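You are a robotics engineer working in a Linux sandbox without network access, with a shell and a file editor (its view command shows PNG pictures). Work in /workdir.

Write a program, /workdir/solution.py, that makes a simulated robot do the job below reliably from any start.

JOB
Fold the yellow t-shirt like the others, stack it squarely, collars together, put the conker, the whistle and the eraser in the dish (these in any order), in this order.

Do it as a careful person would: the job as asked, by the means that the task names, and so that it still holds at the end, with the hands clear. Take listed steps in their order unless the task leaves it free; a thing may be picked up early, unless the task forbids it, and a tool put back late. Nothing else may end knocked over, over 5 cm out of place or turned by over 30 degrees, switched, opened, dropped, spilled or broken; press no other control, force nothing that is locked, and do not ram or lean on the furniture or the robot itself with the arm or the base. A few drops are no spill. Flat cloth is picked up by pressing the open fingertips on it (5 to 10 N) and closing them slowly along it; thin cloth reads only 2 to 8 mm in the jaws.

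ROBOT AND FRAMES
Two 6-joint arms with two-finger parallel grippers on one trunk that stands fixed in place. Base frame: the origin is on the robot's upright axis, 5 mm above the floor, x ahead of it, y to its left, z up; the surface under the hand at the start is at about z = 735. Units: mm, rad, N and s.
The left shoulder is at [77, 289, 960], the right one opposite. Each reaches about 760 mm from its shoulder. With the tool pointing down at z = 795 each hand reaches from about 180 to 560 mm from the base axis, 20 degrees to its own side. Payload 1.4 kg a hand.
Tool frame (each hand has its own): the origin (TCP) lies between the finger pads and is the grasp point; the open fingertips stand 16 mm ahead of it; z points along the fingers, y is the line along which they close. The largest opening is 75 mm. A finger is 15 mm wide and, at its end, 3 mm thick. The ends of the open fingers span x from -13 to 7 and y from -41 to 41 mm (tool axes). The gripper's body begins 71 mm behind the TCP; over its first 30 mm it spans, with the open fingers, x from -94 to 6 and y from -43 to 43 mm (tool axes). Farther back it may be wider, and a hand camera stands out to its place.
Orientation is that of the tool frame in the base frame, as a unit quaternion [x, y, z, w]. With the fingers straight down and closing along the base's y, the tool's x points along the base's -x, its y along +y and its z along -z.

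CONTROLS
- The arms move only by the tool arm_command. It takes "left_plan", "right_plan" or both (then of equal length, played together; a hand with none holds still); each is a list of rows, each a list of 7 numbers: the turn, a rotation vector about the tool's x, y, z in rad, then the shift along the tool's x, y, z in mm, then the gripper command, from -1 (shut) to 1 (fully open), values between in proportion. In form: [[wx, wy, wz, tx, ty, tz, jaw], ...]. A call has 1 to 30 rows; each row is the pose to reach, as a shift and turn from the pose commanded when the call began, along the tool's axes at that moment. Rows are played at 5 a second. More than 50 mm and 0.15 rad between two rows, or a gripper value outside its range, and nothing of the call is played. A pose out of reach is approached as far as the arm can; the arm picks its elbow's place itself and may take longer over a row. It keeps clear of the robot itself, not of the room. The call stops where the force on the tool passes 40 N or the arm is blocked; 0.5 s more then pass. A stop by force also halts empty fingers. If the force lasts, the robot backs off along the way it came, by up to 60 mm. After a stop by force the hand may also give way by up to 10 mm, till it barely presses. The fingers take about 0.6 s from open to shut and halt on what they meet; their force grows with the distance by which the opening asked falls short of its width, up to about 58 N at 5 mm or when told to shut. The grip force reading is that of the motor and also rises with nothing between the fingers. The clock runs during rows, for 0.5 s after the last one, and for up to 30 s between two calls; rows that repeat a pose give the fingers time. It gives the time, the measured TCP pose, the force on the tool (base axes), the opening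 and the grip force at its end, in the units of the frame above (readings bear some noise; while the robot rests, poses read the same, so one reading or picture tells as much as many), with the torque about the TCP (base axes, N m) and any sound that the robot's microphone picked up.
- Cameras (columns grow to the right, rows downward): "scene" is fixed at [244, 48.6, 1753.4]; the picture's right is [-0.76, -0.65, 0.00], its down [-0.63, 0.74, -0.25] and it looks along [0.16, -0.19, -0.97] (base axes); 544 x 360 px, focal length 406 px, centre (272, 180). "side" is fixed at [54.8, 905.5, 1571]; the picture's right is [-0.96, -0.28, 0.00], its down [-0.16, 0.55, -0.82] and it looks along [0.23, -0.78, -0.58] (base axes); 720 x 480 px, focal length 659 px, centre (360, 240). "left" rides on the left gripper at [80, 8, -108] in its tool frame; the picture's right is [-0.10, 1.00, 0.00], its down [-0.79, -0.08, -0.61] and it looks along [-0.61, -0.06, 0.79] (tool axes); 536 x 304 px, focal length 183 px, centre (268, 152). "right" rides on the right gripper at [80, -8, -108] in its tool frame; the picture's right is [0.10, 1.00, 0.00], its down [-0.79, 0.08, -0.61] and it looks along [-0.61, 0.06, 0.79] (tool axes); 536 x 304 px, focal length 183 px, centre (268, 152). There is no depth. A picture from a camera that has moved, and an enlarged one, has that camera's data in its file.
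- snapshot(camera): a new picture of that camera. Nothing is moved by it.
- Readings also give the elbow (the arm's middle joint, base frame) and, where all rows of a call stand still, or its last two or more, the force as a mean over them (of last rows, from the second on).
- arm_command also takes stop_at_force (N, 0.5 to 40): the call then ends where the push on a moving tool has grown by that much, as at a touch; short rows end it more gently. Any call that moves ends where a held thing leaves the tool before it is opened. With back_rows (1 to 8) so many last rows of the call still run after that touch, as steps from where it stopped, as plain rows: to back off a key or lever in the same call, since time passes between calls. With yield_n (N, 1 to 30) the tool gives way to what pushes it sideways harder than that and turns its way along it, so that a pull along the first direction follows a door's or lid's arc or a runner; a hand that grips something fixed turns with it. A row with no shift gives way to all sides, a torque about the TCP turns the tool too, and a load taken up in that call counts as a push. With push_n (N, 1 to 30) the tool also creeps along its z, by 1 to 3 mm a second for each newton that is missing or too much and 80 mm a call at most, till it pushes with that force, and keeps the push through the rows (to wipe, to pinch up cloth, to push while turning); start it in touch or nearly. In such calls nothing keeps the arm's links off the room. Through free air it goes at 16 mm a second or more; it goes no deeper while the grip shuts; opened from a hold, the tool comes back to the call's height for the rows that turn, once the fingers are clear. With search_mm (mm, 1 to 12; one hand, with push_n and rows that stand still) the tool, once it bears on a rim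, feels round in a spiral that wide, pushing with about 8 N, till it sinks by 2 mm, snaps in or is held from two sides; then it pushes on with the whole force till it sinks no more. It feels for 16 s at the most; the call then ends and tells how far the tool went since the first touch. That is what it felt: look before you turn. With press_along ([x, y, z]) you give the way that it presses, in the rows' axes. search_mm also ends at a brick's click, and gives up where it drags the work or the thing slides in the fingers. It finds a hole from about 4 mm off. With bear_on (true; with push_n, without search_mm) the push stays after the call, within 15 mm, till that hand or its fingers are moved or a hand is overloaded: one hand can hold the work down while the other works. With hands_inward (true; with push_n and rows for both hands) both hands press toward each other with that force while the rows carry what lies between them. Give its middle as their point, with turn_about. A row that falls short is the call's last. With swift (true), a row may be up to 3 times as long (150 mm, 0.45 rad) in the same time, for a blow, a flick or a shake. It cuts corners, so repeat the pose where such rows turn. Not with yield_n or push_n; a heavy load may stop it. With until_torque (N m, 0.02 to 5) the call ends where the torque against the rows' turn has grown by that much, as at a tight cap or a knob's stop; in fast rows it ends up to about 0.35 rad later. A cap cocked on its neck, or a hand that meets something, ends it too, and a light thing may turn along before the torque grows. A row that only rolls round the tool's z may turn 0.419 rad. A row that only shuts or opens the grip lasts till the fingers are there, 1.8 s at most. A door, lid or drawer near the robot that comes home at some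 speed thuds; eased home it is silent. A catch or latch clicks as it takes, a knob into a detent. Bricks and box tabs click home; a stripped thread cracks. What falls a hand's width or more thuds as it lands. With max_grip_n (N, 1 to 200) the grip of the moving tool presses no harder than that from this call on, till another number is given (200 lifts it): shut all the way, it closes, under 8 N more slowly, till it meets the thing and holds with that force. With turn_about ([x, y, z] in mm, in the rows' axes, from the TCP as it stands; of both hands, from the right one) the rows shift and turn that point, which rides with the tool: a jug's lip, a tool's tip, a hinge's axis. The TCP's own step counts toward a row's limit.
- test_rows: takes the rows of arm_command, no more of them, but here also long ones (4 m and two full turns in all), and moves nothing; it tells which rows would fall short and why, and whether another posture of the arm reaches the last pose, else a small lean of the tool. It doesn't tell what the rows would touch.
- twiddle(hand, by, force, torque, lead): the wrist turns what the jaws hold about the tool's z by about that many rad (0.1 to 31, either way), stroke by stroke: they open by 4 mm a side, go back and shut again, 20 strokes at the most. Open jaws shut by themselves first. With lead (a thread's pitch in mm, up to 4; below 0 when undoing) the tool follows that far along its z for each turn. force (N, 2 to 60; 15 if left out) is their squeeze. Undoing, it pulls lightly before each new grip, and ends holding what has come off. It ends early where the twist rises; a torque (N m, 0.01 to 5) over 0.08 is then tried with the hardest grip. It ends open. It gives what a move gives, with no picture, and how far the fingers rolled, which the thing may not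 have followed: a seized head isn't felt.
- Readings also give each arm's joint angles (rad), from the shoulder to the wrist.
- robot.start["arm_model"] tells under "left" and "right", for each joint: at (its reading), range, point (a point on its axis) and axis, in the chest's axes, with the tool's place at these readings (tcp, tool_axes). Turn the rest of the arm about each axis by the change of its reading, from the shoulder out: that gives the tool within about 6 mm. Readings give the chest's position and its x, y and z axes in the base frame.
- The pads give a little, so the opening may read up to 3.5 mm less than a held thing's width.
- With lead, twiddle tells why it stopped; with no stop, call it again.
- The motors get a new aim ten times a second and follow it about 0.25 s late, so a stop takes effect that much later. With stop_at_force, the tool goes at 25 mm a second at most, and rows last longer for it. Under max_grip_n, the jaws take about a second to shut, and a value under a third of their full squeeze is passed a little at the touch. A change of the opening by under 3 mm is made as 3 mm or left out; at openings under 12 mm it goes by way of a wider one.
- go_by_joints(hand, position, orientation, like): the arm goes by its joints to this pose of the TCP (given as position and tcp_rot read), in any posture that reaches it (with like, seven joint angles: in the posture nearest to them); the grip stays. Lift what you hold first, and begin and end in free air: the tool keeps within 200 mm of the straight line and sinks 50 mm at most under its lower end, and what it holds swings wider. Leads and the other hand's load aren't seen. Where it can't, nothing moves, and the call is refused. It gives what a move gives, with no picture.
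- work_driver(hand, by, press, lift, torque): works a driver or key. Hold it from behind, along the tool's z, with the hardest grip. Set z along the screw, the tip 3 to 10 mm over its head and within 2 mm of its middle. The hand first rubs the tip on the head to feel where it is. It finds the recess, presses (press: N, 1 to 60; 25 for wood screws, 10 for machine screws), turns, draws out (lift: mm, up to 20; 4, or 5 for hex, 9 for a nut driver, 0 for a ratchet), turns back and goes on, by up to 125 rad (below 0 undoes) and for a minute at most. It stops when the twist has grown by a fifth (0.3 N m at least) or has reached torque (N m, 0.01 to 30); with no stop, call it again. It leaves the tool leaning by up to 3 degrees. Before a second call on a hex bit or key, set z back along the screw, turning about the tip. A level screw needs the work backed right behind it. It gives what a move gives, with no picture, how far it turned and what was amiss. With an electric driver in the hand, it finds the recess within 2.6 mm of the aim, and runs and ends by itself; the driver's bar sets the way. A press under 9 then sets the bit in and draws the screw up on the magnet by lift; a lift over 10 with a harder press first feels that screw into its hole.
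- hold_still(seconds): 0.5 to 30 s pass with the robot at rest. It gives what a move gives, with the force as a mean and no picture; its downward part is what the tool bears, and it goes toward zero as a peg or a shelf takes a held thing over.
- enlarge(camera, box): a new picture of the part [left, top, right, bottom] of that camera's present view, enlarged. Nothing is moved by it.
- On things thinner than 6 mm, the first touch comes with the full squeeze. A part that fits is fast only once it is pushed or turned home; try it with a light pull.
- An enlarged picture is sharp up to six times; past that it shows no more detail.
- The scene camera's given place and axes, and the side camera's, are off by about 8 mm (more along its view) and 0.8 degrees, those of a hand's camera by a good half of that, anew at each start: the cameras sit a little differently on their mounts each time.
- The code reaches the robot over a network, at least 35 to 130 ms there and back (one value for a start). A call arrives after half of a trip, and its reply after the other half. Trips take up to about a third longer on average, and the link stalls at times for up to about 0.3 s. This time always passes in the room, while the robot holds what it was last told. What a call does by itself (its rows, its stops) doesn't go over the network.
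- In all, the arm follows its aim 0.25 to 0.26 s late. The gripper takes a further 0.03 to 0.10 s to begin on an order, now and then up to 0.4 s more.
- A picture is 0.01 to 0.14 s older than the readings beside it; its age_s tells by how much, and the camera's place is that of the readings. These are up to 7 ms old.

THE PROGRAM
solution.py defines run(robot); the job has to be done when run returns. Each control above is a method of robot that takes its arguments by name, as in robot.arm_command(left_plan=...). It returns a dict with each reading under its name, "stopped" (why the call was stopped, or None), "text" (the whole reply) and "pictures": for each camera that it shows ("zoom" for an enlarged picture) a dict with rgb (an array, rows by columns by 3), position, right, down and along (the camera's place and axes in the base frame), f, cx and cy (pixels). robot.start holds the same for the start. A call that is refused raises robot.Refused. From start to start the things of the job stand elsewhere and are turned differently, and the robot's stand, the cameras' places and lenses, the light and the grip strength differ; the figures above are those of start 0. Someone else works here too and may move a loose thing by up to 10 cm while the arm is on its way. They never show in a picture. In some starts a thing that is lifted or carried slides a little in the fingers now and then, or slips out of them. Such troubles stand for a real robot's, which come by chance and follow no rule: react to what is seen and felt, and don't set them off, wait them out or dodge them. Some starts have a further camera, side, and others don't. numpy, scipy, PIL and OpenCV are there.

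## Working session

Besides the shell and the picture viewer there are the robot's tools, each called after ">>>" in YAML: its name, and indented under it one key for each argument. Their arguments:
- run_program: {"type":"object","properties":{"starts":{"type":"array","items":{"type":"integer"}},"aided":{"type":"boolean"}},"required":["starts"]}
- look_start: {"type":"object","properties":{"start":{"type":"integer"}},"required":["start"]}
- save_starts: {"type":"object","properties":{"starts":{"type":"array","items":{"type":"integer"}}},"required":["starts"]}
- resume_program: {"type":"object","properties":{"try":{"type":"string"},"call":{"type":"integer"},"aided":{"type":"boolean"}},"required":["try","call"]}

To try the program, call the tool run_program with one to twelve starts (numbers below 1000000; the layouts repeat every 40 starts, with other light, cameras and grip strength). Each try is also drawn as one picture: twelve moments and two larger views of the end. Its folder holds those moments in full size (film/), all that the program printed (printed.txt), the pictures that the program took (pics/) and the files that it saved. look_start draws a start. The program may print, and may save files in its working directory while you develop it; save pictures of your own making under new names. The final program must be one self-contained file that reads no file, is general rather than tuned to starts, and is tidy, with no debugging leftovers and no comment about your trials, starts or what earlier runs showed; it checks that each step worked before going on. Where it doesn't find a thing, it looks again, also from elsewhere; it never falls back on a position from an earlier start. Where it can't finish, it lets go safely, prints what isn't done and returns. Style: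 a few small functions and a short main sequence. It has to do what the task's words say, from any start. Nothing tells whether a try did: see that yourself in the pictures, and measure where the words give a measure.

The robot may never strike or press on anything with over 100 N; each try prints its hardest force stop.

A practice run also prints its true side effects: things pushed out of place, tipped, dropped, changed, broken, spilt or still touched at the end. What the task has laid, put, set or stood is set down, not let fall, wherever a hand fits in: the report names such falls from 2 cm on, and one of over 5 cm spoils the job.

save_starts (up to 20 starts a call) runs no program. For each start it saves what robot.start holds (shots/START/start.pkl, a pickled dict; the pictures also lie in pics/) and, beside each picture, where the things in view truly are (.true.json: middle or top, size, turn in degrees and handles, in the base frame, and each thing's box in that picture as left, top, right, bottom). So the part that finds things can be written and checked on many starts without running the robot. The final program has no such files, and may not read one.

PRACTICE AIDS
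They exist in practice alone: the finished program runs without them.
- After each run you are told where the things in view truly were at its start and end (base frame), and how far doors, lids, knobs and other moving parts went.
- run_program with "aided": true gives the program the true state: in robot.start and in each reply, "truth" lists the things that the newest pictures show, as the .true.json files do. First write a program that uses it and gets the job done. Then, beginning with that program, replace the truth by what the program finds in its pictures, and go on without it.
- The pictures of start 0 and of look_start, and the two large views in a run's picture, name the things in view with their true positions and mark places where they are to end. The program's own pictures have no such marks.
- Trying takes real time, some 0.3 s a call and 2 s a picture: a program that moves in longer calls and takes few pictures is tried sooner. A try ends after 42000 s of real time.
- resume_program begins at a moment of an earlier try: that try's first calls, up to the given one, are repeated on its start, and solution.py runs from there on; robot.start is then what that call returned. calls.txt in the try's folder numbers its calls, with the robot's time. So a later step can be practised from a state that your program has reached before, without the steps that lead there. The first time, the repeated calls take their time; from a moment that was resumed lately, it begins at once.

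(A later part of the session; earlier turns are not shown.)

View /workdir/view/a.png

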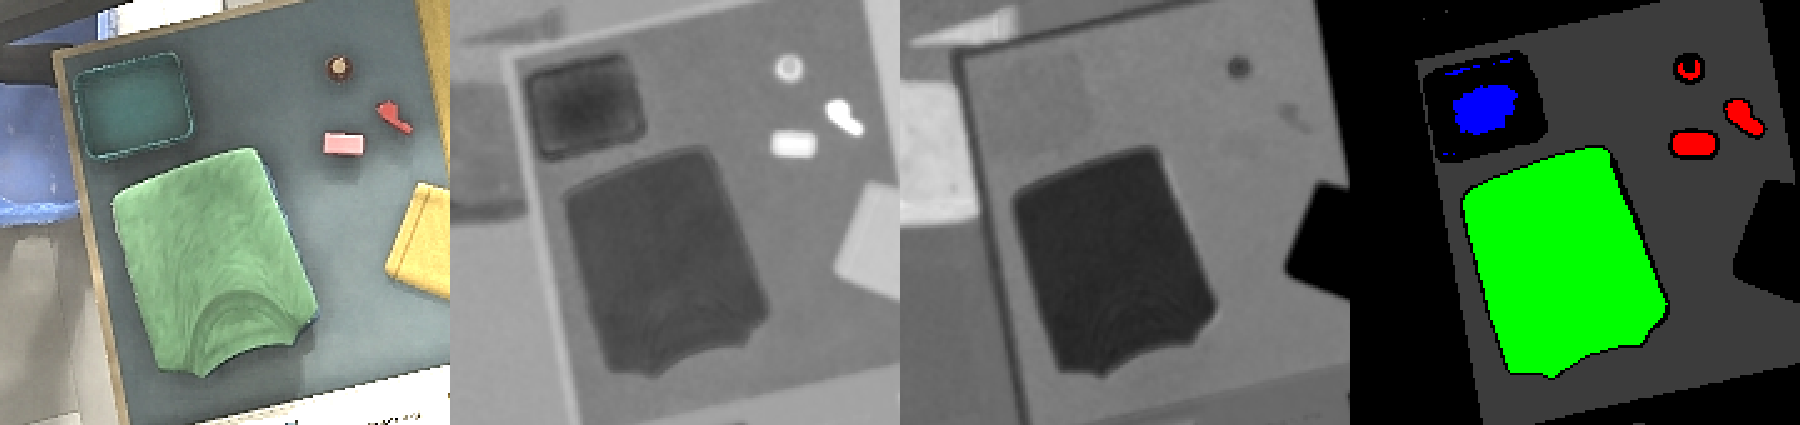

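```bash
cd /workdir; wc -l dev/p[1-6].py; cat dev/p1.py dev/p2.py
```

```text
  276 dev/p1.py
  311 dev/p2.py
   63 dev/p3.py
  136 dev/p4.py
  160 dev/p5.py
  279 dev/p6.py
 1225 total
"""Fold the yellow t-shirt, stack it on the pile, then put the three small things in the dish.

Units are mm, N and s; headings and tilts are in degrees. A hand's place is that of its fingertips.
"""
from collections import namedtuple
from contextlib import contextmanager, suppress
from itertools import chain, product

import cv2
import numpy as np
from scipy.spatial import cKDTree
from scipy.spatial.transform import Rotation


class Trouble(Exception):
    """A step could not be done."""


class Slipped(Trouble):
    """A move ended as something slid out of the fingers."""


# ---------------------------------------------------------------- arms

HANDS = ("left", "right")
SIDE = {"left": 1, "right": -1}
MOUNT = {hand: np.array([60.0, 300.0 * side, 960.0]) for hand, side in SIDE.items()}
UP = np.array([0.0, 0.0, 1.0])
TIP = np.array([4.0, 0.0, 16.0])  # the fingertips, from the TCP in the tool's axes
BOOM = np.array([76.0, 0.0, -124.0])  # the hand's camera, from the fingertips
OPEN = 75.0
EMPTY, THIN = 0.8, 4.0  # shut jaws read more than this with cloth, and with a small thing, in them
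JOINT_MIN = np.array([-2.5, -1.5, 0.5, -1.5, 0.08, -2.02])
JOINT_MAX = np.array([2.5, 2.0, 3.0, 1.5, 3.06, 2.02])
JOINT_LAG = np.radians([0.22, 0.9, 0.58, 0.62, 0.48, 0.4])  # friction makes a joint trail by this
JOINT_STIFFNESS = np.array([80e3, 80e3, 80e3, 10e3, 10e3, 10e3])  # N mm / rad

Pose = namedtuple("Pose", "tip axes jaw press", defaults=(None, 0.0))


def unit(vector):
    return vector / np.linalg.norm(vector)


def distance(one, other):
    return np.linalg.norm(one - other, axis=-1)


def turn(vector):
    return Rotation.from_rotvec(vector).as_matrix()


def turn_of(matrix):
    return Rotation.from_matrix(matrix).as_rotvec()


def level(heading):
    return np.array([np.cos(np.radians(heading)), np.sin(np.radians(heading)), 0.0])


def heading_of(vector):
    return np.degrees(np.arctan2(vector[1], vector[0]))


def tool_axes(heading, tilt=0.0):
    """Fingers down, leaning by tilt toward heading, and closing across it."""
    return turn(UP * np.radians(heading)) @ turn([0, -np.radians(tilt), 0]) @ np.diag([-1.0, 1.0, -1.0])


def tilt_of(axes):
    return np.degrees(np.arccos(-axes[2, 2]))


def forward(hand, joints):
    """The fingertips, the tool's axes and the Jacobian at these six joint angles."""
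    side = SIDE[hand]
    links = [(0, 0, 0), (20, 0, 0), (0, 0, 264), (245, 0, 60), (74, 0, 0), (0, 0, 0)]
    hinges = np.array([(0, 0, -side), (0, 1, 0), (0, 1, 0), (0, 1, 0), (0, 0, side), (-side, 0, 0)])
    place, frame, places, pins = MOUNT[hand], np.eye(3), [], []
    for link, hinge, angle in zip(links, hinges, joints - np.pi / 2 * np.array([0, 0, 1, 0, 1, 0])):
        place = place + frame @ link
        places.append(place)
        pins.append(frame @ hinge)
        frame = frame @ turn(hinge * angle)
    axes = frame @ [[0, 0, 1], [0, 1, 0], [-1, 0, 0]]
    tip = place + axes @ (TIP + [44, 0, 166.3])
    return tip, axes, np.vstack([np.cross(pins, tip - np.array(places)).T, np.transpose(pins)])


def inverse(hand, tip, axes):
    """The joint angles for a pose; one out of reach gives angles outside the joints' ranges."""
    wrist = tip - axes @ (TIP + [44, 0, 166.3]) - MOUNT[hand]
    out, fingers = unit(wrist * [1, 1, 0]), axes[:, 2]
    swivel = np.arcsin(np.clip(fingers @ np.cross(UP, out), -1, 1))
    pitch = (np.arctan2(fingers @ out, fingers[2]) + 1) % (2 * np.pi) - 1
    ahead, above = wrist @ out - 20 - 74 * np.sin(pitch), wrist[2] - 74 * np.cos(pitch)
    upper, fore = 264.0, 252.2
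    bend = np.arccos(np.clip((ahead**2 + above**2 - upper**2 - fore**2) / (2 * upper * fore), -1, 1))
    shoulder = np.arctan2(ahead, above) - np.arctan2(fore * np.sin(bend), upper + fore * np.cos(bend))
    elbow = bend + np.arctan2(60, 245)
    unrolled = np.cos(pitch) * out - np.sin(pitch) * UP
    roll = np.arctan2(np.cross(unrolled, axes[:, 0]) @ fingers, unrolled @ axes[:, 0])
    side = SIDE[hand]
    return np.array([-side * np.arctan2(out[1], out[0]), shoulder, elbow, pitch - shoulder - elbow,
                     np.pi / 2 + side * swivel, -side * roll])


class Arm:
    """One arm: where it is sent, and how far its joints and its camera are off their readings."""

    def __init__(self, hand, readings):
        self.hand = hand
        self.offsets = np.zeros(6)
        self.lag = np.zeros(6)
        self.jaw = readings[hand + "_finger_gap"]
        self.read(readings)
        self.halt()

    def halt(self):
        self.command, self.joints, self.press = (self.tcp, self.tcp_axes), self.measured, 0.0

    def read(self, readings):
        self.measured = np.delete(readings[self.hand + "_joint angles"], 2)
        self.tcp = np.array(readings[self.hand + "_position"], float)
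        self.tcp_axes = Rotation.from_quat(readings[self.hand + "_tcp_rot"]).as_matrix()
        self.gap = readings[self.hand + "_finger_gap"]

    @property
    def goal(self):
        return Pose(*forward(self.hand, self.joints + self.offsets)[:2], self.jaw, self.press)

    @property
    def tip(self):
        return forward(self.hand, self.measured + self.offsets)[0]

    def bearing(self, point):
        return heading_of(point - MOUNT[self.hand])

    def stretch(self, point):
        return np.linalg.norm((point - MOUNT[self.hand])[:2])

    def solve(self, tip, axes):
        return inverse(self.hand, tip, axes) - self.offsets

    def reaches(self, tip, axes, spare=0.05):
        joints = self.solve(tip, axes)
        return bool(np.all(joints > JOINT_MIN + spare) and np.all(joints < JOINT_MAX - spare))

    def leaned(self, tip, axes, jaw=None, by=0):
        """The pose with the tool leaned outward by an angle, or as near to that as the reach allows."""
        for angle in sorted(range(-60, 102, 2), key=lambda angle: abs(angle - by)):
            leaning = turn(level(self.bearing(tip) - 90) * np.radians(angle)) @ axes
            if self.reaches(tip, leaning, 0.08):
                return Pose(tip, leaning, jaw)
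        raise Trouble(f"the {self.hand} hand cannot reach {np.round(tip)}")

    def above(self, pose, height):
        return self.leaned(pose.tip + height * UP, pose.axes, pose.jaw)

    def straight(self, start, end, count):
        """Steps (six joints, jaw, press) along a straight line."""
        twist, steps = turn_of(end.axes @ start.axes.T), []
        for part in np.arange(1, count + 1) / count:
            tip, jaw, press = (start[k] + part * (end[k] - start[k]) for k in (0, 2, 3))
            axes = turn(part * twist) @ start.axes
            if not self.reaches(tip, axes, 0.0):
                axes = self.leaned(tip, axes).axes
            steps.append(np.r_[self.solve(tip, axes), jaw, press])
        return steps

    def commands(self, steps):
        """For each step the TCP pose to command, which makes up for friction and adds the press."""
        joints, lag, commands = self.joints, self.lag, []
        for step in steps:
            lag = np.clip(lag + np.clip((step[:6] - joints) / 0.006, -1, 1), -1, 1)
            joints = step[:6]
            give = -forward(self.hand, joints)[2][2] * step[7] / JOINT_STIFFNESS
            aim = np.clip(joints + lag * JOINT_LAG + give, JOINT_MIN, JOINT_MAX)
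            tip, axes, _ = forward(self.hand, aim)
            commands.append((tip - axes @ TIP, axes, lag, step))
        return commands

    def rows(self, commands):
        origin, frame = self.command
        return [np.r_[turn_of(frame.T @ axes), frame.T @ (tcp - origin),
                      np.clip(2 * step[6] / OPEN - 1, -1, 1)].tolist() for tcp, axes, _, step in commands]

    def sent(self, command):
        *self.command, self.lag, step = command
        self.joints, self.jaw, self.press = step[:6], step[6], step[7]


class Body:
    """Both arms, moved together."""

    def __init__(self, robot):
        self.robot = robot
        self.arms = {hand: Arm(hand, robot.start) for hand in HANDS}
        self.left, self.right = self.arms.values()

    def read(self, readings):
        for arm in self.arms.values():
            arm.read(readings)

    def glide(self, speed=120.0, **paths):
        """Move each named hand straight through its poses (one, or a list), in step with the other."""
        paths = {hand: path if isinstance(path, list) else [path] for hand, path in paths.items()}
        last = {hand: self.arms[hand].goal for hand in paths}
        steps = {hand: [] for hand in paths}
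        for poses in zip(*paths.values()):
            ends = {hand: pose if pose.jaw is not None else pose._replace(jaw=last[hand].jaw)
                    for hand, pose in zip(paths, poses)}
            seconds = max(max(np.linalg.norm(end.tip - last[hand].tip) / speed, abs(end.press - last[hand].press) / 12,
                              np.linalg.norm(turn_of(end.axes @ last[hand].axes.T)) / 0.6)
                          for hand, end in ends.items())
            for hand, end in ends.items():
                steps[hand] += self.arms[hand].straight(last[hand], end, int(5 * seconds) + 1)
            last = ends
        self.play(steps)

    def follow(self, speed, *pairs):
        """Move both hands through pairs of poses."""
        self.glide(speed, **{hand: [pair[hand] for pair in pairs] for hand in HANDS})

    def swing(self, **poses):
        """Move each named hand to a pose by its joints, through free air."""
        spans = {}
        for hand, pose in poses.items():
            arm = self.arms[hand]
            if np.linalg.norm(arm.tip - arm.goal.tip) > 25:
                self.regain(arm)
            jaw = arm.jaw if pose.jaw is None else pose.jaw
            spans[hand] = np.r_[arm.joints, arm.jaw, 0], np.r_[arm.solve(pose.tip, pose.axes), jaw, 0]
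        count = max(int(np.abs(end - start)[:6].max() / 0.1) + 1 for start, end in spans.values())
        self.play({hand: np.linspace(*span, count + 1)[1:] for hand, span in spans.items()})

    def play(self, steps):
        """Play joint steps, halving any that is too long for one row."""
        arms = [self.arms[hand] for hand in steps]
        steps = [[np.r_[arm.joints, arm.jaw, arm.press], *steps[arm.hand]] for arm in arms]
        for _ in range(8):
            commands = [arm.commands(own[1:]) for arm, own in zip(arms, steps)]
            too_long = {k for arm, own in zip(arms, commands) for k, (a, b) in enumerate(zip([arm.command] + own, own))
                        if np.linalg.norm(b[0] - a[0]) > 48 or np.linalg.norm(turn_of(b[1] @ a[1].T)) > 0.14}
            if not too_long:
                break
            for k in sorted(too_long, reverse=True):
                for own in steps:
                    own.insert(k + 1, (own[k] + own[k + 1]) / 2)
        for first in range(0, len(commands[0]), 30):
            self.send(arms, [own[first:first + 30] for own in commands])

    def send(self, arms, commands):
        reply = self.robot.arm_command(**{arm.hand + "_plan": arm.rows(own) for arm, own in zip(arms, commands)})
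        self.read(reply)
        for arm, own in zip(arms, commands):
            arm.sent(own[-1])
            if reply["stopped"]:
                arm.halt()
        if reply["stopped"]:
            raise (Slipped if "left the tool" in reply["stopped"] else Trouble)(f"a move {reply['stopped']}")
        for arm in arms:
            if any(key.startswith(arm.hand + " hand out of reach") for key in reply):
                short = distance(arm.tip, arm.goal.tip)
                self.regain(arm)
                if short > 25:
                    raise Trouble(f"the {arm.hand} hand fell short of its goal")

    def regain(self, arm):
        """Give an arm whose commanded pose is in doubt a known one again: the pose that it is in."""
        with suppress(self.robot.Refused):
            reply = self.robot.go_by_joints(hand=arm.hand, position=arm.tcp.tolist(),
                                            orientation=Rotation.from_matrix(arm.tcp_axes).as_quat().tolist(),
                                            like=np.insert(arm.measured, 2, 0).tolist())
            arm.halt()
            self.read(reply)


# ---------------------------------------------------------------- pictures

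class Frame(namedtuple("Frame", "origin heading")):
    """A level frame: along its heading, to the left of it, and up."""

    def at(self, along, left, up=0.0):
        return self.world([along, left, up])

    def world(self, points):
        return self.origin + points @ turn(UP * np.radians(self.heading)).T

    def local(self, points):
        return (points - self.origin) @ turn(UP * np.radians(self.heading))

    def toward(self, other, count):
        """Evenly spaced frames from this one to the other."""
        return list(map(Frame, *(np.linspace(first, last, count) for first, last in zip(self, other))))


Blob = namedtuple("Blob", "frame length width points core")
RING = np.array([level(heading) for heading in range(0, 360, 10)])

# Tests on log(red / green), log(blue / green) and log(green), each taken against the table top's.
COLOURS = {
    "table": lambda r, b, v: (abs(r) < 0.055) & (abs(b) < 0.06),
    "yellow": lambda r, b, v: (abs(r - 0.21) < 0.13) & (b < -0.33),
    "print": lambda r, b, v: (r > 0.5) & (b < -0.12),
    "green": lambda r, b, v: (r < -0.03) & (r > -0.3) & (b < -0.15),
    "dish": lambda r, b, v: (r < -0.2) & (abs(b + 0.03) < 0.09),
    "warm": lambda r, b, v: (r > 0.27) & (b > -0.3),
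}


def grown(mask, by):
    return cv2.dilate(mask.astype(np.uint8), np.ones((2 * by + 1, 2 * by + 1), np.uint8)) > 0


def shrunk(mask, by):
    return ~grown(~mask, by)


def thinned(points, step):
    cell = [step, step, 0.5]
    return np.unique(np.round(points / cell), axis=0) * cell


def log_colour(rgb):
    red, green, blue = np.log(cv2.GaussianBlur(np.float32(rgb), (0, 0), 0.8) + 2).transpose(2, 0, 1)
    return np.dstack([red - green, blue - green, green])


def table_colour(rgb):
    """The table top's colour in this camera, told from the greys by its distance to the shirt's yellow."""
    colour = log_colour(rgb).reshape(-1, 3)
    r, b, _ = colour.T
    yellow = (b < -0.29) & (abs(r - 0.1) < 0.12)
    expected = np.median(r[yellow]) - 0.2 if yellow.sum() > 300 else -0.1
    table = (abs(r - expected) < 0.06) & (abs(b - 0.05) < 0.1)
    return np.median(colour[table], axis=0) if table.sum() > 300 else np.array([-0.1, 0.05, 4.9])


class Picture(namedtuple("Picture", "camera joints rgb colour position axes focal centre")):
    """A picture and its camera; the columns of axes are the picture's right, down and depth."""

    def mask(self, name):
        return COLOURS[name](*self.colour.transpose(2, 0, 1))

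    def moved(self, error):
        return self._replace(position=self.position + self.axes @ error[:3], axes=self.axes @ turn(error[3:]))

    def project(self, points):
        seen = (points - self.position) @ self.axes
        return self.centre + self.focal * seen[..., :2] / np.maximum(seen[..., 2:], 1e-3)

    def cast(self, pixels, height):
        """The points at this height that show at the pixels."""
        rays = np.c_[(pixels - self.centre) / self.focal, np.ones(len(pixels))] @ self.axes.T
        return self.position + rays * (height - self.position[2]) / np.minimum(rays[:, 2:], -1e-3)

    def sample(self, image, points):
        """The image's values at a grid of points; zero where they are out of view."""
        pixels = np.float32(np.clip(self.project(points) - 0.5, -9, 9999))
        return cv2.remap(np.float32(image), pixels, None, cv2.INTER_LINEAR)

    def blobs(self, name, height):
        """The patches of a colour, as they would lie at this height, the largest first."""
        mask = np.uint8(shrunk(grown(self.mask(name), 1), 1))
        patches, _ = cv2.findContours(mask, cv2.RETR_EXTERNAL, cv2.CHAIN_APPROX_NONE)
        for patch in sorted(patches, key=cv2.contourArea, reverse=True)[:40]:
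            inside = cv2.drawContours(np.zeros(self.rgb.shape[:2], np.uint8), [patch], 0, 1, -1)
            points = self.cast(np.argwhere(inside)[:, ::-1] + 0.5, height)
            depth = cv2.distanceTransform(inside, cv2.DIST_L2, 5)[inside > 0]
            middle, (length, width), angle = cv2.minAreaRect(np.float32(points[:, :2]))
            heading = (angle + 90 * (length < width) + 90) % 180 - 90
            yield Blob(Frame(np.r_[middle, height], heading), max(length, width), min(length, width),
                       points, np.average(points, axis=0, weights=depth**4))

    def border(self, inner, outer):
        """Pixels, to a fraction, where the colour is halfway between two neighbouring regions."""
        image = cv2.GaussianBlur(np.float32(self.rgb), (0, 0), 0.7)
        masks = [shrunk(self.mask(name), 1) for name in (inner, outer)]
        one, other = (cv2.GaussianBlur(image * mask[..., None], (0, 0), 2)
                      / (cv2.GaussianBlur(np.float32(mask), (0, 0), 2)[..., None] + 1e-9) for mask in masks)
        side = ((image - (one + other) / 2) * (one - other)).sum(-1)
        near = (grown(masks[0], 5) & grown(masks[1], 5))[:-1, :-1]
        here, found = side[:-1, :-1], []
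        for beside, step in ((side[:-1, 1:], (1, 0)), (side[1:, :-1], (0, 1))):
            crossing = near & (here * beside < 0)
            part = here[crossing] / (here - beside)[crossing]
            found.append(np.argwhere(crossing)[:, ::-1] + 0.5 + np.outer(part, step))
        return np.vstack(found)


class Eyes:
    """Takes pictures, and corrects their cameras' places by what has been learnt of their errors."""

    def __init__(self, body):
        self.body = body
        self.errors = {camera: np.zeros(6) for camera in ("scene", *HANDS)}
        self.table = {}

    def take(self, camera, box=None):
        robot, arm = self.body.robot, self.body.arms.get(camera)
        data = (robot.enlarge(camera=camera, box=box)["pictures"]["zoom"] if box
                else robot.snapshot(camera=camera)["pictures"][camera])
        if camera not in self.table:
            self.table[camera] = table_colour(data["rgb"])
        axes = Rotation.from_matrix(np.transpose([data["right"], data["down"], data["along"]])).as_matrix()
        return Picture(camera, arm and arm.measured, data["rgb"], log_colour(data["rgb"]) - self.table[camera],
                       np.array(data["position"], float), axes, data["f"], np.array([data["cx"], data["cy"]]))

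    def corrected(self, picture):
        if picture.camera in HANDS:
            read_tip, read_axes, _ = forward(picture.camera, picture.joints)
            tip, axes, _ = forward(picture.camera, picture.joints + self.body.arms[picture.camera].offsets)
            twist = axes @ read_axes.T
            picture = picture._replace(position=tip + twist @ (picture.position - read_tip), axes=twist @ picture.axes)
        return picture.moved(self.errors[picture.camera])

    def look(self, camera, box=None):
        return self.corrected(self.take(camera, box))

    def close_up(self, point, reach):
        """An enlarged picture from the scene camera of what lies within reach of a point."""
        wide = self.look("scene")
        pixels = np.clip(wide.project(point + reach * RING), 0, wide.rgb.shape[1::-1])
        return self.look("scene", np.int32([*pixels.min(axis=0), *pixels.max(axis=0)]).tolist())


class Chart:
    """A level grid round a frame's origin, on which pictures are laid out as seen from above."""

    def __init__(self, frame, reach_along, reach_left, step):
        self.frame, self.step, self.corner = frame, step, -np.array([reach_along, reach_left])
        along, left = np.meshgrid(np.arange(-reach_along, reach_along, step), np.arange(-reach_left, reach_left, step))
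        self.points = frame.world(np.dstack([along, left, np.zeros_like(along)]))

    def share(self, picture, name):
        return picture.sample(picture.mask(name), self.points)

    def cells(self, points):
        cells = (self.frame.local(points)[..., :2] - self.corner) / self.step
        return np.int32(np.clip(cells, 0, np.array(self.points.shape[1::-1]) - 1))

    def places(self, cells):
        """The base-frame points of cells given as (column, row)."""
        flat = self.corner + np.reshape(cells, (-1, 2)) * self.step
        return self.frame.world(np.c_[flat, np.zeros(len(flat))])


# ---------------------------------------------------------------- the spread shirt as a gauge

def mirrored(half):
    return np.vstack([half, np.array(half)[::-1] * [1, -1]])


def dotted(outline, height):
    corners = np.c_[outline, np.full(len(outline), height)]
    return np.vstack([np.linspace(a, b, int(np.linalg.norm(b - a)) + 1, endpoint=False)
                      for a, b in zip(corners, np.roll(corners, -1, axis=0))])


# The shirt's pattern from the middle of its hem: toward the collar, and to the left.
SHIRT = mirrored([(0, 166.5), (264, 167), (247.5, 204), (337, 260), (347, 254), (400, 163), (409, 143),
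                  (440, 65), (453, 54), (443, 45), (438, 30), (436, 10)])
APPLE = mirrored([(289 + 44.7 * np.sin(a), 18 + 27 * np.cos(a)) for a in np.radians(range(-130, 131, 10))])
SHIRT_LINES = {("yellow", "table"): dotted(SHIRT, 2.5), ("print", "yellow"): dotted(APPLE, 3.5)}
FINGER_ENDS = np.array([[1.5, -38.8, 0], [1.5, 38.8, 0]])  # of the open hand, from the fingertips' middle
TABLE_HEIGHT = 740.0  # roughly


def spot_shirt(pictures):
    """Roughly where the spread shirt lies, or None."""
    chart = Chart(Frame(np.array([550.0, 200.0, TABLE_HEIGHT]), 0.0), 600, 750, 5.0)
    evidence = np.clip(sum(chart.share(p, "yellow") - chart.share(p, "table") for p in pictures), -1, 1)
    matches = []
    for heading in range(-40, 41, 2):
        hem = Frame(-225 * level(heading), heading)
        outline = np.int32(hem.world(dotted(SHIRT, 0))[:, :2] / chart.step + 70.5)
        inside = cv2.fillPoly(np.zeros((140, 140), np.float32), [outline], 1)
        _, score, _, cell = cv2.minMaxLoc(cv2.matchTemplate(evidence, 2 * inside - grown(inside, 6), cv2.TM_CCORR))
        matches.append((score / inside.sum(), heading, chart.places(np.add(cell, 70))[0] + hem.origin))
    score, heading, origin = max(matches, key=lambda match: match[0])
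    return Frame(origin, heading) if score > 0.35 else None


def linearised(function, values):
    result = function(values)
    return result, np.array([function(values + nudge) - result for nudge in 1e-4 * np.eye(len(values))]) / 1e-4


def register(picture, shirt):
    """Where the camera must be for the shirt's lines to fall on those seen: (position, axes, covariance)."""
    lines = [(picture.border(*colours), shirt.world(dots)) for colours, dots in SHIRT_LINES.items()]
    error, prior = np.zeros(6), np.diag(np.repeat([30.0, 0.1], 3) ** -2)
    for scale in (20, 20, 12, 8, 5, 3, 2, 1, 1, 1):
        camera, normal, gradient = picture.moved(error), prior.copy(), prior @ error
        for seen, dots in lines:
            pixels = camera.project(dots)
            apart, nearest = cKDTree(pixels).query(seen)
            seen, nearest = seen[apart < 4 * scale + 4], nearest[apart < 4 * scale + 4]
            across = (pixels[nearest] - pixels[nearest - 1])[:, ::-1] * [1, -1]
            across /= np.linalg.norm(across, axis=1, keepdims=True) + 1e-9
            matched = dots[nearest]
            miss, slopes = linearised(lambda e: ((picture.moved(e).project(matched) - seen) * across).sum(1), error)
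            weighted = slopes * 0.1 / (scale**2 + miss**2)
            normal += weighted @ slopes.T
            gradient += weighted @ miss
        error -= np.linalg.solve(normal, gradient)
    camera = picture.moved(error)
    return shirt.local(camera.position), turn(-UP * np.radians(shirt.heading)) @ camera.axes, np.linalg.inv(normal)


def finger_ends(picture):
    tip, axes, _ = forward(picture.camera, picture.joints)
    return tip + FINGER_ENDS @ axes.T


def see_finger_ends(pictures):
    """The pixels of the open fingers' ends: the tops of what is dark in all of one hand's pictures."""
    light, found = np.max([picture.rgb[..., 1] for picture in pictures], axis=0), []
    for column, row in np.int32(pictures[0].project(finger_ends(pictures[0]))):
        patch = cv2.resize(light[row - 22:row + 28, column - 22:column + 22], None, fx=4, fy=4)
        dark = np.uint8(patch < 0.6 * np.percentile(patch, 3) + 0.4 * np.median(patch))
        _, labels, sizes, _ = cv2.connectedComponentsWithStats(dark)
        rows, columns = np.nonzero(labels == 1 + np.argmax(sizes[1:, 4]))
        found.append([column - 22 + (columns[rows < rows.min() + 6].mean() + 0.5) / 4, row - 22 + rows.min() / 4])
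    return np.array(found)


def adjust(eyes, shirt, views):
    """Fit the shirt's place, the joints' offsets and the cameras' errors to the registered views."""
    arms = eyes.body.arms
    play = np.diag(np.repeat([1.5, 0.004], 3) ** 2)
    whiteners = [np.linalg.inv(np.linalg.cholesky(spread + play * (p.camera in HANDS))) for p, _, _, spread in views]
    own = [[view[0] for view in views if view[0].camera == hand] for hand in HANDS]
    fingers = [(pictures[-1], see_finger_ends(pictures)) for pictures in own if len(pictures) > 3]
    usual = {hand: forward(hand, inverse(hand, MOUNT[hand] + [320, 0, -100], tool_axes(0)))[2] for hand in HANDS}

    def adopt(values):
        eyes.errors = dict(zip(("scene", *HANDS), values[4:22].reshape(3, 6)))
        arms["left"].offsets, arms["right"].offsets = values[22:].reshape(2, 6)
        return Frame(values[:3], np.degrees(values[3]))

    def misfit(values):
        place = adopt(values)
        parts = [[(place.origin[2] - TABLE_HEIGHT) / 12]]
        parts += [error / np.repeat([8, 0.014], 3) * (1 + (camera in HANDS)) for camera, error in eyes.errors.items()]
        parts += [usual[hand] @ arm.offsets / np.repeat([5, 0.05], 3) for hand, arm in arms.items()]
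        parts += [(p.moved(eyes.errors[p.camera]).project(finger_ends(p)) - seen).ravel() for p, seen in fingers]
        for (picture, position, axes, _), whitener in zip(views, whiteners):
            camera = eyes.corrected(picture)
            parts.append(whitener @ np.r_[(place.world(position) - camera.position) @ camera.axes,
                                          turn_of(camera.axes.T @ turn(UP * values[3]) @ axes)])
        return np.concatenate(parts)

    guess = np.concatenate([shirt.origin, [np.radians(shirt.heading)], *eyes.errors.values(),
                            *(arm.offsets for arm in arms.values())])
    for tolerance in (30, 5, 3, 3):
        miss, slopes = linearised(misfit, guess)
        weighted = slopes / (1 + (miss / tolerance) ** 2)
        guess = guess - np.linalg.solve(weighted @ slopes.T, weighted @ miss)
    return adopt(guess)


def fit_outline(points, outlines, frame):
    """Shift and turn the frame till its dotted outlines lie on the points: (how many agree, frame)."""
    dots, along = np.vstack(outlines), np.vstack([line - np.roll(line, 1, axis=0) for line in outlines])
    tree, normals = cKDTree(dots[:, :2]), np.cross(along, UP) / np.linalg.norm(along, axis=1, keepdims=True)
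    for scale in (30, 30, 20, 12, 8, 5, 3, 3):
        local = frame.local(points)
        apart, nearest = tree.query(local[:, :2])
        miss = ((local - dots[nearest]) * normals[nearest]).sum(1)
        slopes = np.c_[normals[nearest, :2], np.cross(local, normals[nearest])[:, 2]].T
        weighted = slopes / (1 + (apart / scale) ** 2) ** 2
        ahead, left, angle = np.linalg.solve(weighted @ slopes.T + np.diag([1, 1, 1e4]), weighted @ miss)
        frame = Frame(frame.at(ahead, left), frame.heading + np.degrees(angle))
    return np.sum(apart < 6), frame


def relocate(pictures, lines, frame):
    """Where a pattern lies that is expected near this frame; None if too little of it is seen."""
    points = np.vstack([picture.cast(picture.border(*colours), frame.origin[2] + dots[0, 2])
                        for picture in pictures for colours, dots in lines.items()])
    dots = frame.world(np.vstack(list(lines.values())))
    points = thinned(points[cKDTree(dots).query(points)[0] < 110], 3)
    agreeing, frame = max((fit_outline(points, list(lines.values()), Frame(frame.at(*shift), frame.heading))
                           for shift in product((0, -60, 60), repeat=2)), key=lambda fit: fit[0])
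    return frame if agreeing > len(dots) / 12 else None
```

```bash
cd /workdir; cat dev/p3.py dev/p4.py
```

```text
# ---------------------------------------------------------------- getting ready

def ready_pose(hand):
    return Pose(np.array([370.0, 330.0 * SIDE[hand], 995.0]), tool_axes(5 * SIDE[hand], 20))


def parked_pose(hand):
    return Pose(np.array([130.0, 620.0 * SIDE[hand], 995.0]), tool_axes(78 * SIDE[hand], 20))


def get_ready(body, hands=HANDS):
    body.swing(**{hand: ready_pose(hand) for hand in hands})


def park(body, hands=HANDS):
    """Take the hands out of the scene camera's view of the work."""
    hands = [hand for hand in hands if distance(body.arms[hand].tip, parked_pose(hand).tip) > 40]
    if hands:
        get_ready(body, hands)
        body.swing(**{hand: parked_pose(hand) for hand in hands})


def look_round(eyes, hands):
    """Pictures of the table from the hands, each held high at three places."""
    body = eyes.body
    for hand in hands:
        get_ready(body, [hand])
        for bearing in np.array([0, -25, -50]) * SIDE[hand]:
            tip = MOUNT[hand] + 380 * level(bearing) - 20 * UP
            body.swing(**{hand: body.arms[hand].leaned(tip, tool_axes(bearing, -15), OPEN)})
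            yield eyes.look(hand)
        park(body, [hand])


# Views of the spread shirt: the fingertips in its frame, then the tool's heading and tilt.
GAUGE_VIEWS = {
    "left": [(250, 0, 200, 0, 0), (120, 0, 150, 0, -15), (250, -100, 150, -30, 20),
             (330, -94, 60, 0, 40), (215, 0, 60, -60, 20), (215, 0, 60, 60, 0)],
    "right": [(100, -250, 200, 45, 20), (150, -330, 120, 0, 0), (150, -330, 120, 120, 0),
              (100, -250, 120, 70, 10), (215, -190, 90, 45, 40), (60, -110, 90, 75, 40)],
}


def calibrate(body, eyes):
    """Find the shirt, and learn from it how the arms and the cameras are off."""
    park(body)
    picture = eyes.take("scene")
    shirt = spot_shirt([picture]) or spot_shirt([picture, *look_round(eyes, HANDS)])
    if not shirt:
        raise Trouble("no spread yellow t-shirt is to be seen")
    views = [(picture, *register(picture, shirt))]
    for hand, arm in body.arms.items():
        get_ready(body, [hand])
        for count, (*place, heading, tilt) in enumerate(GAUGE_VIEWS[hand]):
            body.glide(240, **{hand: arm.leaned(shirt.at(*place), tool_axes(heading, tilt), OPEN)})
            picture = eyes.take(hand)
            views.append((picture, *register(picture, shirt)))
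            if count % 3 == 2:
                shirt = adjust(eyes, shirt, views)
        park(body, [hand])
    return shirt


# ---------------------------------------------------------------- what else is on the table

def rectangle(length, width):
    return mirrored([(-length / 2, width / 2), (length / 2, width / 2)])


Kind = namedtuple("Kind", "length width height colour")
PILE = Kind(222, 180, 62, "green")
DISH = Kind(125, 105, 28, "dish")
DISH_LINES = {("dish", "table"): dotted(rectangle(DISH.length, DISH.width), DISH.height - 2)}
DISH_FLOOR = 4.0
THING_COUNT = 3
THING_HEIGHT = 22.0
GRASP_HEIGHT = 4.0
TRUNK_FRONT = 172.0


class Scene:
    """What has been seen on the table: the pile, the dish and the small things."""

    def __init__(self, robot):
        self.body = Body(robot)
        self.eyes = Eyes(self.body)
        self.height, self.pile_height = TABLE_HEIGHT, PILE.height
        self.pile = self.dish = None
        self.things, self.grasps_tried = [], []

    def find(self, picture, kind):
        """The frame, on the table, of the pile or the dish; None if the picture doesn't show it whole."""
        for blob in picture.blobs(kind.colour, self.height + 0.85 * kind.height):
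            if abs(blob.length / kind.length - 1) < 0.13 and abs(blob.width / kind.width - 1) < 0.13:
                return Frame(blob.frame.at(0, 0, -0.85 * kind.height), blob.frame.heading)
        return None

    def find_things(self, picture):
        """The brown, red and pink patches that lie in the dish, or near it with table all round them."""
        ground = picture.mask("table") | picture.mask("dish")
        ring = 38 * RING[None]
        near = [blob for blob in picture.blobs("warm", self.height + THING_HEIGHT / 2)
                if blob.width > 12 and blob.length > 20 and distance(blob.core, self.dish.origin) < 480]
        return [blob._replace(points=thinned(blob.points, 4)) for blob in near
                if self.in_dish(blob) or blob.length < 105 and picture.sample(ground, blob.core + ring).mean() > 0.25]

    def in_dish(self, thing):
        return np.all(np.abs(self.dish.local(thing.core)[:2]) < [DISH.length / 2, DISH.width / 2])

    def loose(self):
        return [thing for thing in self.things if not self.in_dish(thing)]

    def note(self, picture):
        self.pile = self.find(picture, PILE) or self.pile
        self.dish = self.find(picture, DISH) or self.dish
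        return self.pile and self.dish

    def survey(self, expected=0):
        """Look over the table; from the hands too if the pile, the dish or so many loose things aren't seen."""
        park(self.body)
        if not any(map(self.note, chain([self.eyes.look("scene")], look_round(self.eyes, HANDS[::-1])))):
            raise Trouble("the pile or the dish is not to be seen")
        park(self.body)
        close = self.eyes.close_up(self.dish.origin + [60, 130, 0], 330)
        self.note(close)
        self.things = []
        for picture in chain([close], look_round(self.eyes, HANDS[::-1])):
            self.things += [thing for thing in self.find_things(picture)
                            if all(distance(thing.core, known.core) > 25 for known in self.things)]
            if len(self.loose()) >= expected or len(self.things) >= THING_COUNT:
                break
        park(self.body)

    def obstacles(self):
        """Points on top of what a hand must not touch."""
        top = np.array(list(product(np.linspace(-0.5, 0.5, 13), np.linspace(-0.5, 0.5, 11), [1])))
        pile = self.pile.world(top * [PILE.length + 20, PILE.width + 30, self.pile_height])
        dish = self.dish.world(dotted(rectangle(DISH.length - 6, DISH.width - 6), DISH.height)[::5])
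        return np.vstack([pile, dish, *(thing.points + THING_HEIGHT / 2 * UP for thing in self.things)])


class Floor(Chart):
    """How far each place on the table is from its edge, and from all on it but the small things and the shirt."""

    def __init__(self, scene, shirt):
        super().__init__(Frame(np.array([500.0, 50.0, scene.height]), 0.0), 400, 550, 2.0)
        free = np.uint8(self.share(scene.eyes.look("scene"), "table") > 0.5)
        cv2.fillPoly(free, [self.cells(shirt.world(dotted(SHIRT, 0)))], 1)
        for thing in scene.things:
            cv2.circle(free, self.cells(thing.frame.origin).tolist(), 15, 1, -1)
        self.room = self.step * cv2.distanceTransform(np.uint8(shrunk(grown(free, 4), 4)), cv2.DIST_L2, 5)

    def room_at(self, points):
        column, row = self.cells(points).T
        return self.room[row, column]


def clearance(pose, obstacles, held=()):
    """How far the hand, and the points it holds, keep from the trunk, the obstacles and all under them."""
    half = pose.jaw / 2
    one_side = [(-2, half, -4, 6), (-8, half + 4, -25, 10), (-22, half + 12, -55, 20),
                (-84, 15, -102, 18), (-84, 45, -102, 18), (-48, 45, -102, 18), (-12, 45, -102, 18)]
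    balls = np.array([*one_side, *np.multiply(one_side, [1, -1, 1, 1]), (*BOOM, 30), *((*point, 1) for point in held)])
    centres = pose.tip + balls[:, :3] @ pose.axes.T
    apart = centres[:, None] - obstacles
    apart[..., 2] = np.maximum(apart[..., 2], 0)
    return (np.minimum(np.sqrt((apart**2).sum(axis=2).min(axis=1)), centres[:, 0] - TRUNK_FRONT) - balls[:, 3]).min()


def best(options, otherwise):
    """The choice with the highest merit, of (merit, choice) pairs."""
    if not options:
        raise Trouble(otherwise)
    return max(options, key=lambda option: option[0])[1]


def lowest(axes):
    """How far over a surface the fingertips must stay for the hand's camera to clear it."""
    return max(46 - (axes @ BOOM)[2], 0)


def let_go(scene):
    """Lower what the hands hold, open them and lift them clear."""
    body = scene.body
    holding = [arm for arm in body.arms.values() if arm.jaw == 0 and arm.gap > EMPTY]
    if holding:
        with_cloth = body.left.jaw == body.right.jaw == 0
        near_pile = with_cloth and any(distance(arm.tip[:2], scene.pile.origin[:2]) < 280 for arm in holding)
        height = scene.height + 10 + near_pile * scene.pile_height
        with suppress(Trouble):
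            body.glide(80, **{arm.hand: arm.above(arm.goal, min(height + lowest(arm.goal.axes) - arm.tip[2], 0))
                              for arm in holding})
    for hand, arm in body.arms.items():
        with suppress(Trouble):
            body.glide(**{hand: [arm.goal._replace(jaw=min(arm.gap + 15, OPEN), press=0.0)] * 2})
    with suppress(Trouble):
        body.glide(**{hand: arm.above(arm.goal, np.clip(950 - arm.tip[2], 0, 130)) for hand, arm in body.arms.items()})
```

```bash
cd /workdir; cat dev/p5.py
```

```text
# ---------------------------------------------------------------- moving the small things

def plan_grasp(scene, thing, handicaps):
    """The arm, pose and tilt for taking a thing at its thickest place; a grasp that has failed is avoided."""
    obstacles, options = scene.obstacles(), []
    tried = [pose.axes for pose in scene.grasps_tried if distance(pose.tip, thing.core) < 25]
    for hand, heading in product(handicaps, thing.frame.heading + np.arange(0, 360, 15)):
        arm, frame = scene.body.arms[hand], Frame(thing.core, heading)
        along, across, _ = frame.local(thing.points).T
        band = across[abs(along) < abs(along).min() + 9]
        tip = frame.at(-2, (band.max() + band.min()) / 2, GRASP_HEIGHT - THING_HEIGHT / 2)
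        unfit = handicaps[hand] + np.ptp(band) / 3 + np.ptp(across) / 6
        unfit += 5 * sum(axes[:, 1] @ level(heading + 90) > 0.8 for axes in tried)
        for tilt, off_trunk, spare in product((0, 10, -10, 20, -20, 30, 37), (0, 12, 24), (36, 20)):
            axes = turn([0, np.radians(off_trunk), 0]) @ tool_axes(heading, tilt)
            if arm.reaches(tip, axes, 0.12) and lowest(axes) < GRASP_HEIGHT:
                pose = Pose(tip, axes, min(np.ptp(band) + spare, OPEN))
                room = min(clearance(pose._replace(jaw=jaw), obstacles) for jaw in (pose.jaw, np.ptp(band)))
                awkward = abs(tilt) / 10 + off_trunk / 2 + abs(arm.solve(tip, axes)[5])
                options.append((min(room, 2 * room, 10) + spare / 5 - unfit - awkward, (arm, pose, tilt)))
    return best(options, "a small thing is out of reach")


def see_again(scene, thing, hand):
    """The thing as a hand sees it; as it was known, if from there it runs together with another."""
    apart = [(distance(other.points, thing.core).min(), other) for other in scene.find_things(scene.eyes.look(hand))]
    seen = best([(-gap, other) for gap, other in apart if gap < 15], "a small thing is no longer where it was")
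    return thing if seen.length + seen.width > thing.length + thing.width + 35 else seen


def approach(scene, thing, handicaps):
    """Bring a hand over a thing and look at it from there: (the thing as now seen, arm, grasp, tilt)."""
    body = scene.body
    arm, pose, tilt = plan_grasp(scene, thing, handicaps)
    scene.grasps_tried.append(pose)
    get_ready(body, [arm.hand])
    for _ in range(3):
        body.swing(**{arm.hand: arm.above(pose, 140)})
        body.glide(**{arm.hand: arm.above(pose, 55)})
        thing = see_again(scene, thing, arm.hand)
        hovering, (_, pose, tilt) = pose, plan_grasp(scene, thing, {arm.hand: 0})
        if np.linalg.norm(turn_of(pose.axes @ hovering.axes.T)) < 0.8:
            break
        body.glide(**{arm.hand: arm.above(hovering, 140)})
    else:
        body.swing(**{arm.hand: arm.above(pose, 140)})
    return thing, arm, pose, tilt


def take(scene, thing, handicaps):
    """Grasp a thing with the hand that suits best after its handicap: (arm, tilt, the thing in the tool's axes)."""
    scene.things = [other for other in scene.things if other is not thing]
    thing, arm, pose, tilt = approach(scene, thing, handicaps)
    shut = pose._replace(jaw=0)
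    scene.body.glide(80, **{arm.hand: [arm.above(pose, 40), pose, pose, shut, shut]})
    if arm.gap < THIN:
        raise Trouble("the fingers missed a small thing")
    reached = arm.tip if distance(arm.tip, pose.tip) > 7 else pose.tip
    return arm, tilt, (thinned(thing.points, 6) - reached) @ pose.axes


def plan_setting(scene, arm, tilt, held, spots):
    """The pose that sets what is held on one of the spots, given as (point, merit), where there is room."""
    middle = (held.min(axis=0) + held.max(axis=0)) / 2
    obstacles, options = scene.obstacles(), []
    spots = sorted(((point, merit + min([65, *(distance(point, other.core) for other in scene.things)]) / 2)
                    for point, merit in spots), key=lambda spot: spot[1])
    for (point, merit), angle, more in product(spots[-20:], range(0, 360, 15), (0, 12, -12, 24)):
        axes = tool_axes(scene.dish.heading + angle, tilt + more)
        pose = Pose(point + THING_HEIGHT / 2 * UP - axes @ middle, axes, arm.gap + 10)
        if tilt + more < 38 and arm.reaches(pose.tip, axes, 0.12):
            awkward = abs(more) / 6 + np.ptp(held @ axes.T @ level(scene.dish.heading + 90)) / 3
            options.append((min(clearance(pose, obstacles, held), 8) + merit - awkward, pose))
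    return best(options, "no place for a small thing is in reach")


def carry_over(scene, arm, end, held):
    """Carry what is held to above a pose, no higher than needed to clear all that is on the way."""
    obstacles = scene.obstacles()
    tips = np.linspace(np.r_[arm.goal.tip[:2], end.tip[2]], end.tip, 16)
    joints = np.linspace(arm.joints, arm.solve(end.tip, end.axes), 16) + arm.offsets
    way = [Pose(tip, forward(arm.hand, own)[1], 0) for tip, own in zip(tips, joints)]
    for height in (40, 60, 85, 110, 135):
        raised = [arm.above(pose, height) for pose in way]
        if min(clearance(pose._replace(jaw=arm.gap), obstacles, held) for pose in raised) > 14:
            break
    scene.body.glide(100, **{arm.hand: [raised[0], *raised]})
    if arm.gap < THIN:
        raise Slipped("a small thing slipped out of the fingers")


def set_down(body, arm, pose):
    shut = pose._replace(jaw=0)
    path = [arm.above(shut, 36), shut, shut._replace(press=1.5), pose, pose, pose, arm.above(pose, 50)]
    body.glide(70, **{arm.hand: path})
    body.glide(**{arm.hand: arm.above(pose, 140)})


def dish_spots(dish, thing):
    """Places in the dish with their merits: long things go best side by side at one end, a round one at the other."""
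    dish, is_long = Frame(dish.origin, dish.heading % 180), thing.length > 1.4 * thing.width
    slots = [(-21, -19, is_long), (-21, 19, is_long), (31, 0, not is_long)]
    return [(dish.at(along + ahead, left + aside, DISH_FLOOR), 13 * suits - np.hypot(ahead, aside) / 3)
            for (along, left, suits), ahead, aside in product(slots, (-4, 0, 4), (-4, 0, 4))]


def set_in_dish(scene, arm, tilt, held, spots):
    """Carry what is held over the dish, see from there where the dish is, and set it in."""
    pose = plan_setting(scene, arm, tilt, held, spots)
    for _ in range(3):
        carry_over(scene, arm, pose, held)
        was, scene.dish = scene.dish, relocate([scene.eyes.look(arm.hand)], DISH_LINES, scene.dish) or scene.dish
        shift = scene.dish.world(was.local(pose.tip)) - pose.tip
        moved = np.linalg.norm(shift) > 35  # less is taken for the cameras' error, and split between them
        pose = arm.leaned(pose.tip + (shift if moved else shift / 2), pose.axes, pose.jaw)
        if not moved:
            break
    set_down(scene.body, arm, pose)


def set_on_table(scene, arm, tilt, held, spots):
    pose = plan_setting(scene, arm, tilt, held, [spot for spot in spots if arm.stretch(spot[0]) < 560])
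    carry_over(scene, arm, pose, held)
    set_down(scene.body, arm, pose)


@contextmanager
def attempt(scene):
    """A move of a small thing; if it goes wrong, the hands let go, so that it can be tried again."""
    try:
        yield
    except Trouble as trouble:
        print("Trying again, as", trouble)
        let_go(scene)


def fill_dish(scene, free):
    """Put the small things in the dish, looking anew after each; a hand too far from it passes them on."""
    handicaps = {hand: 15 * (arm.stretch(scene.dish.origin) > 520) for hand, arm in scene.body.arms.items()}
    passing_spots = [(free.at(*shift), 0) for shift in product((-40, 0, 40), repeat=2)]
    placed = 0
    for count in range(12):
        scene.survey(THING_COUNT - placed)
        loose = sorted(scene.loose(), key=lambda thing: distance(thing.core, scene.dish.origin))
        if not loose:
            break
        thing = loose[(count - placed) % len(loose)]
        with attempt(scene):
            arm, tilt, held = take(scene, thing, handicaps)
            if handicaps[arm.hand]:
                set_on_table(scene, arm, tilt, held, passing_spots)
            else:
                set_in_dish(scene, arm, tilt, held, dish_spots(scene.dish, thing))
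                placed += 1
    else:
        scene.survey()
    if scene.loose() or max(placed, len(scene.things)) < THING_COUNT:
        raise Trouble("not all of them are seen to lie in it")
```

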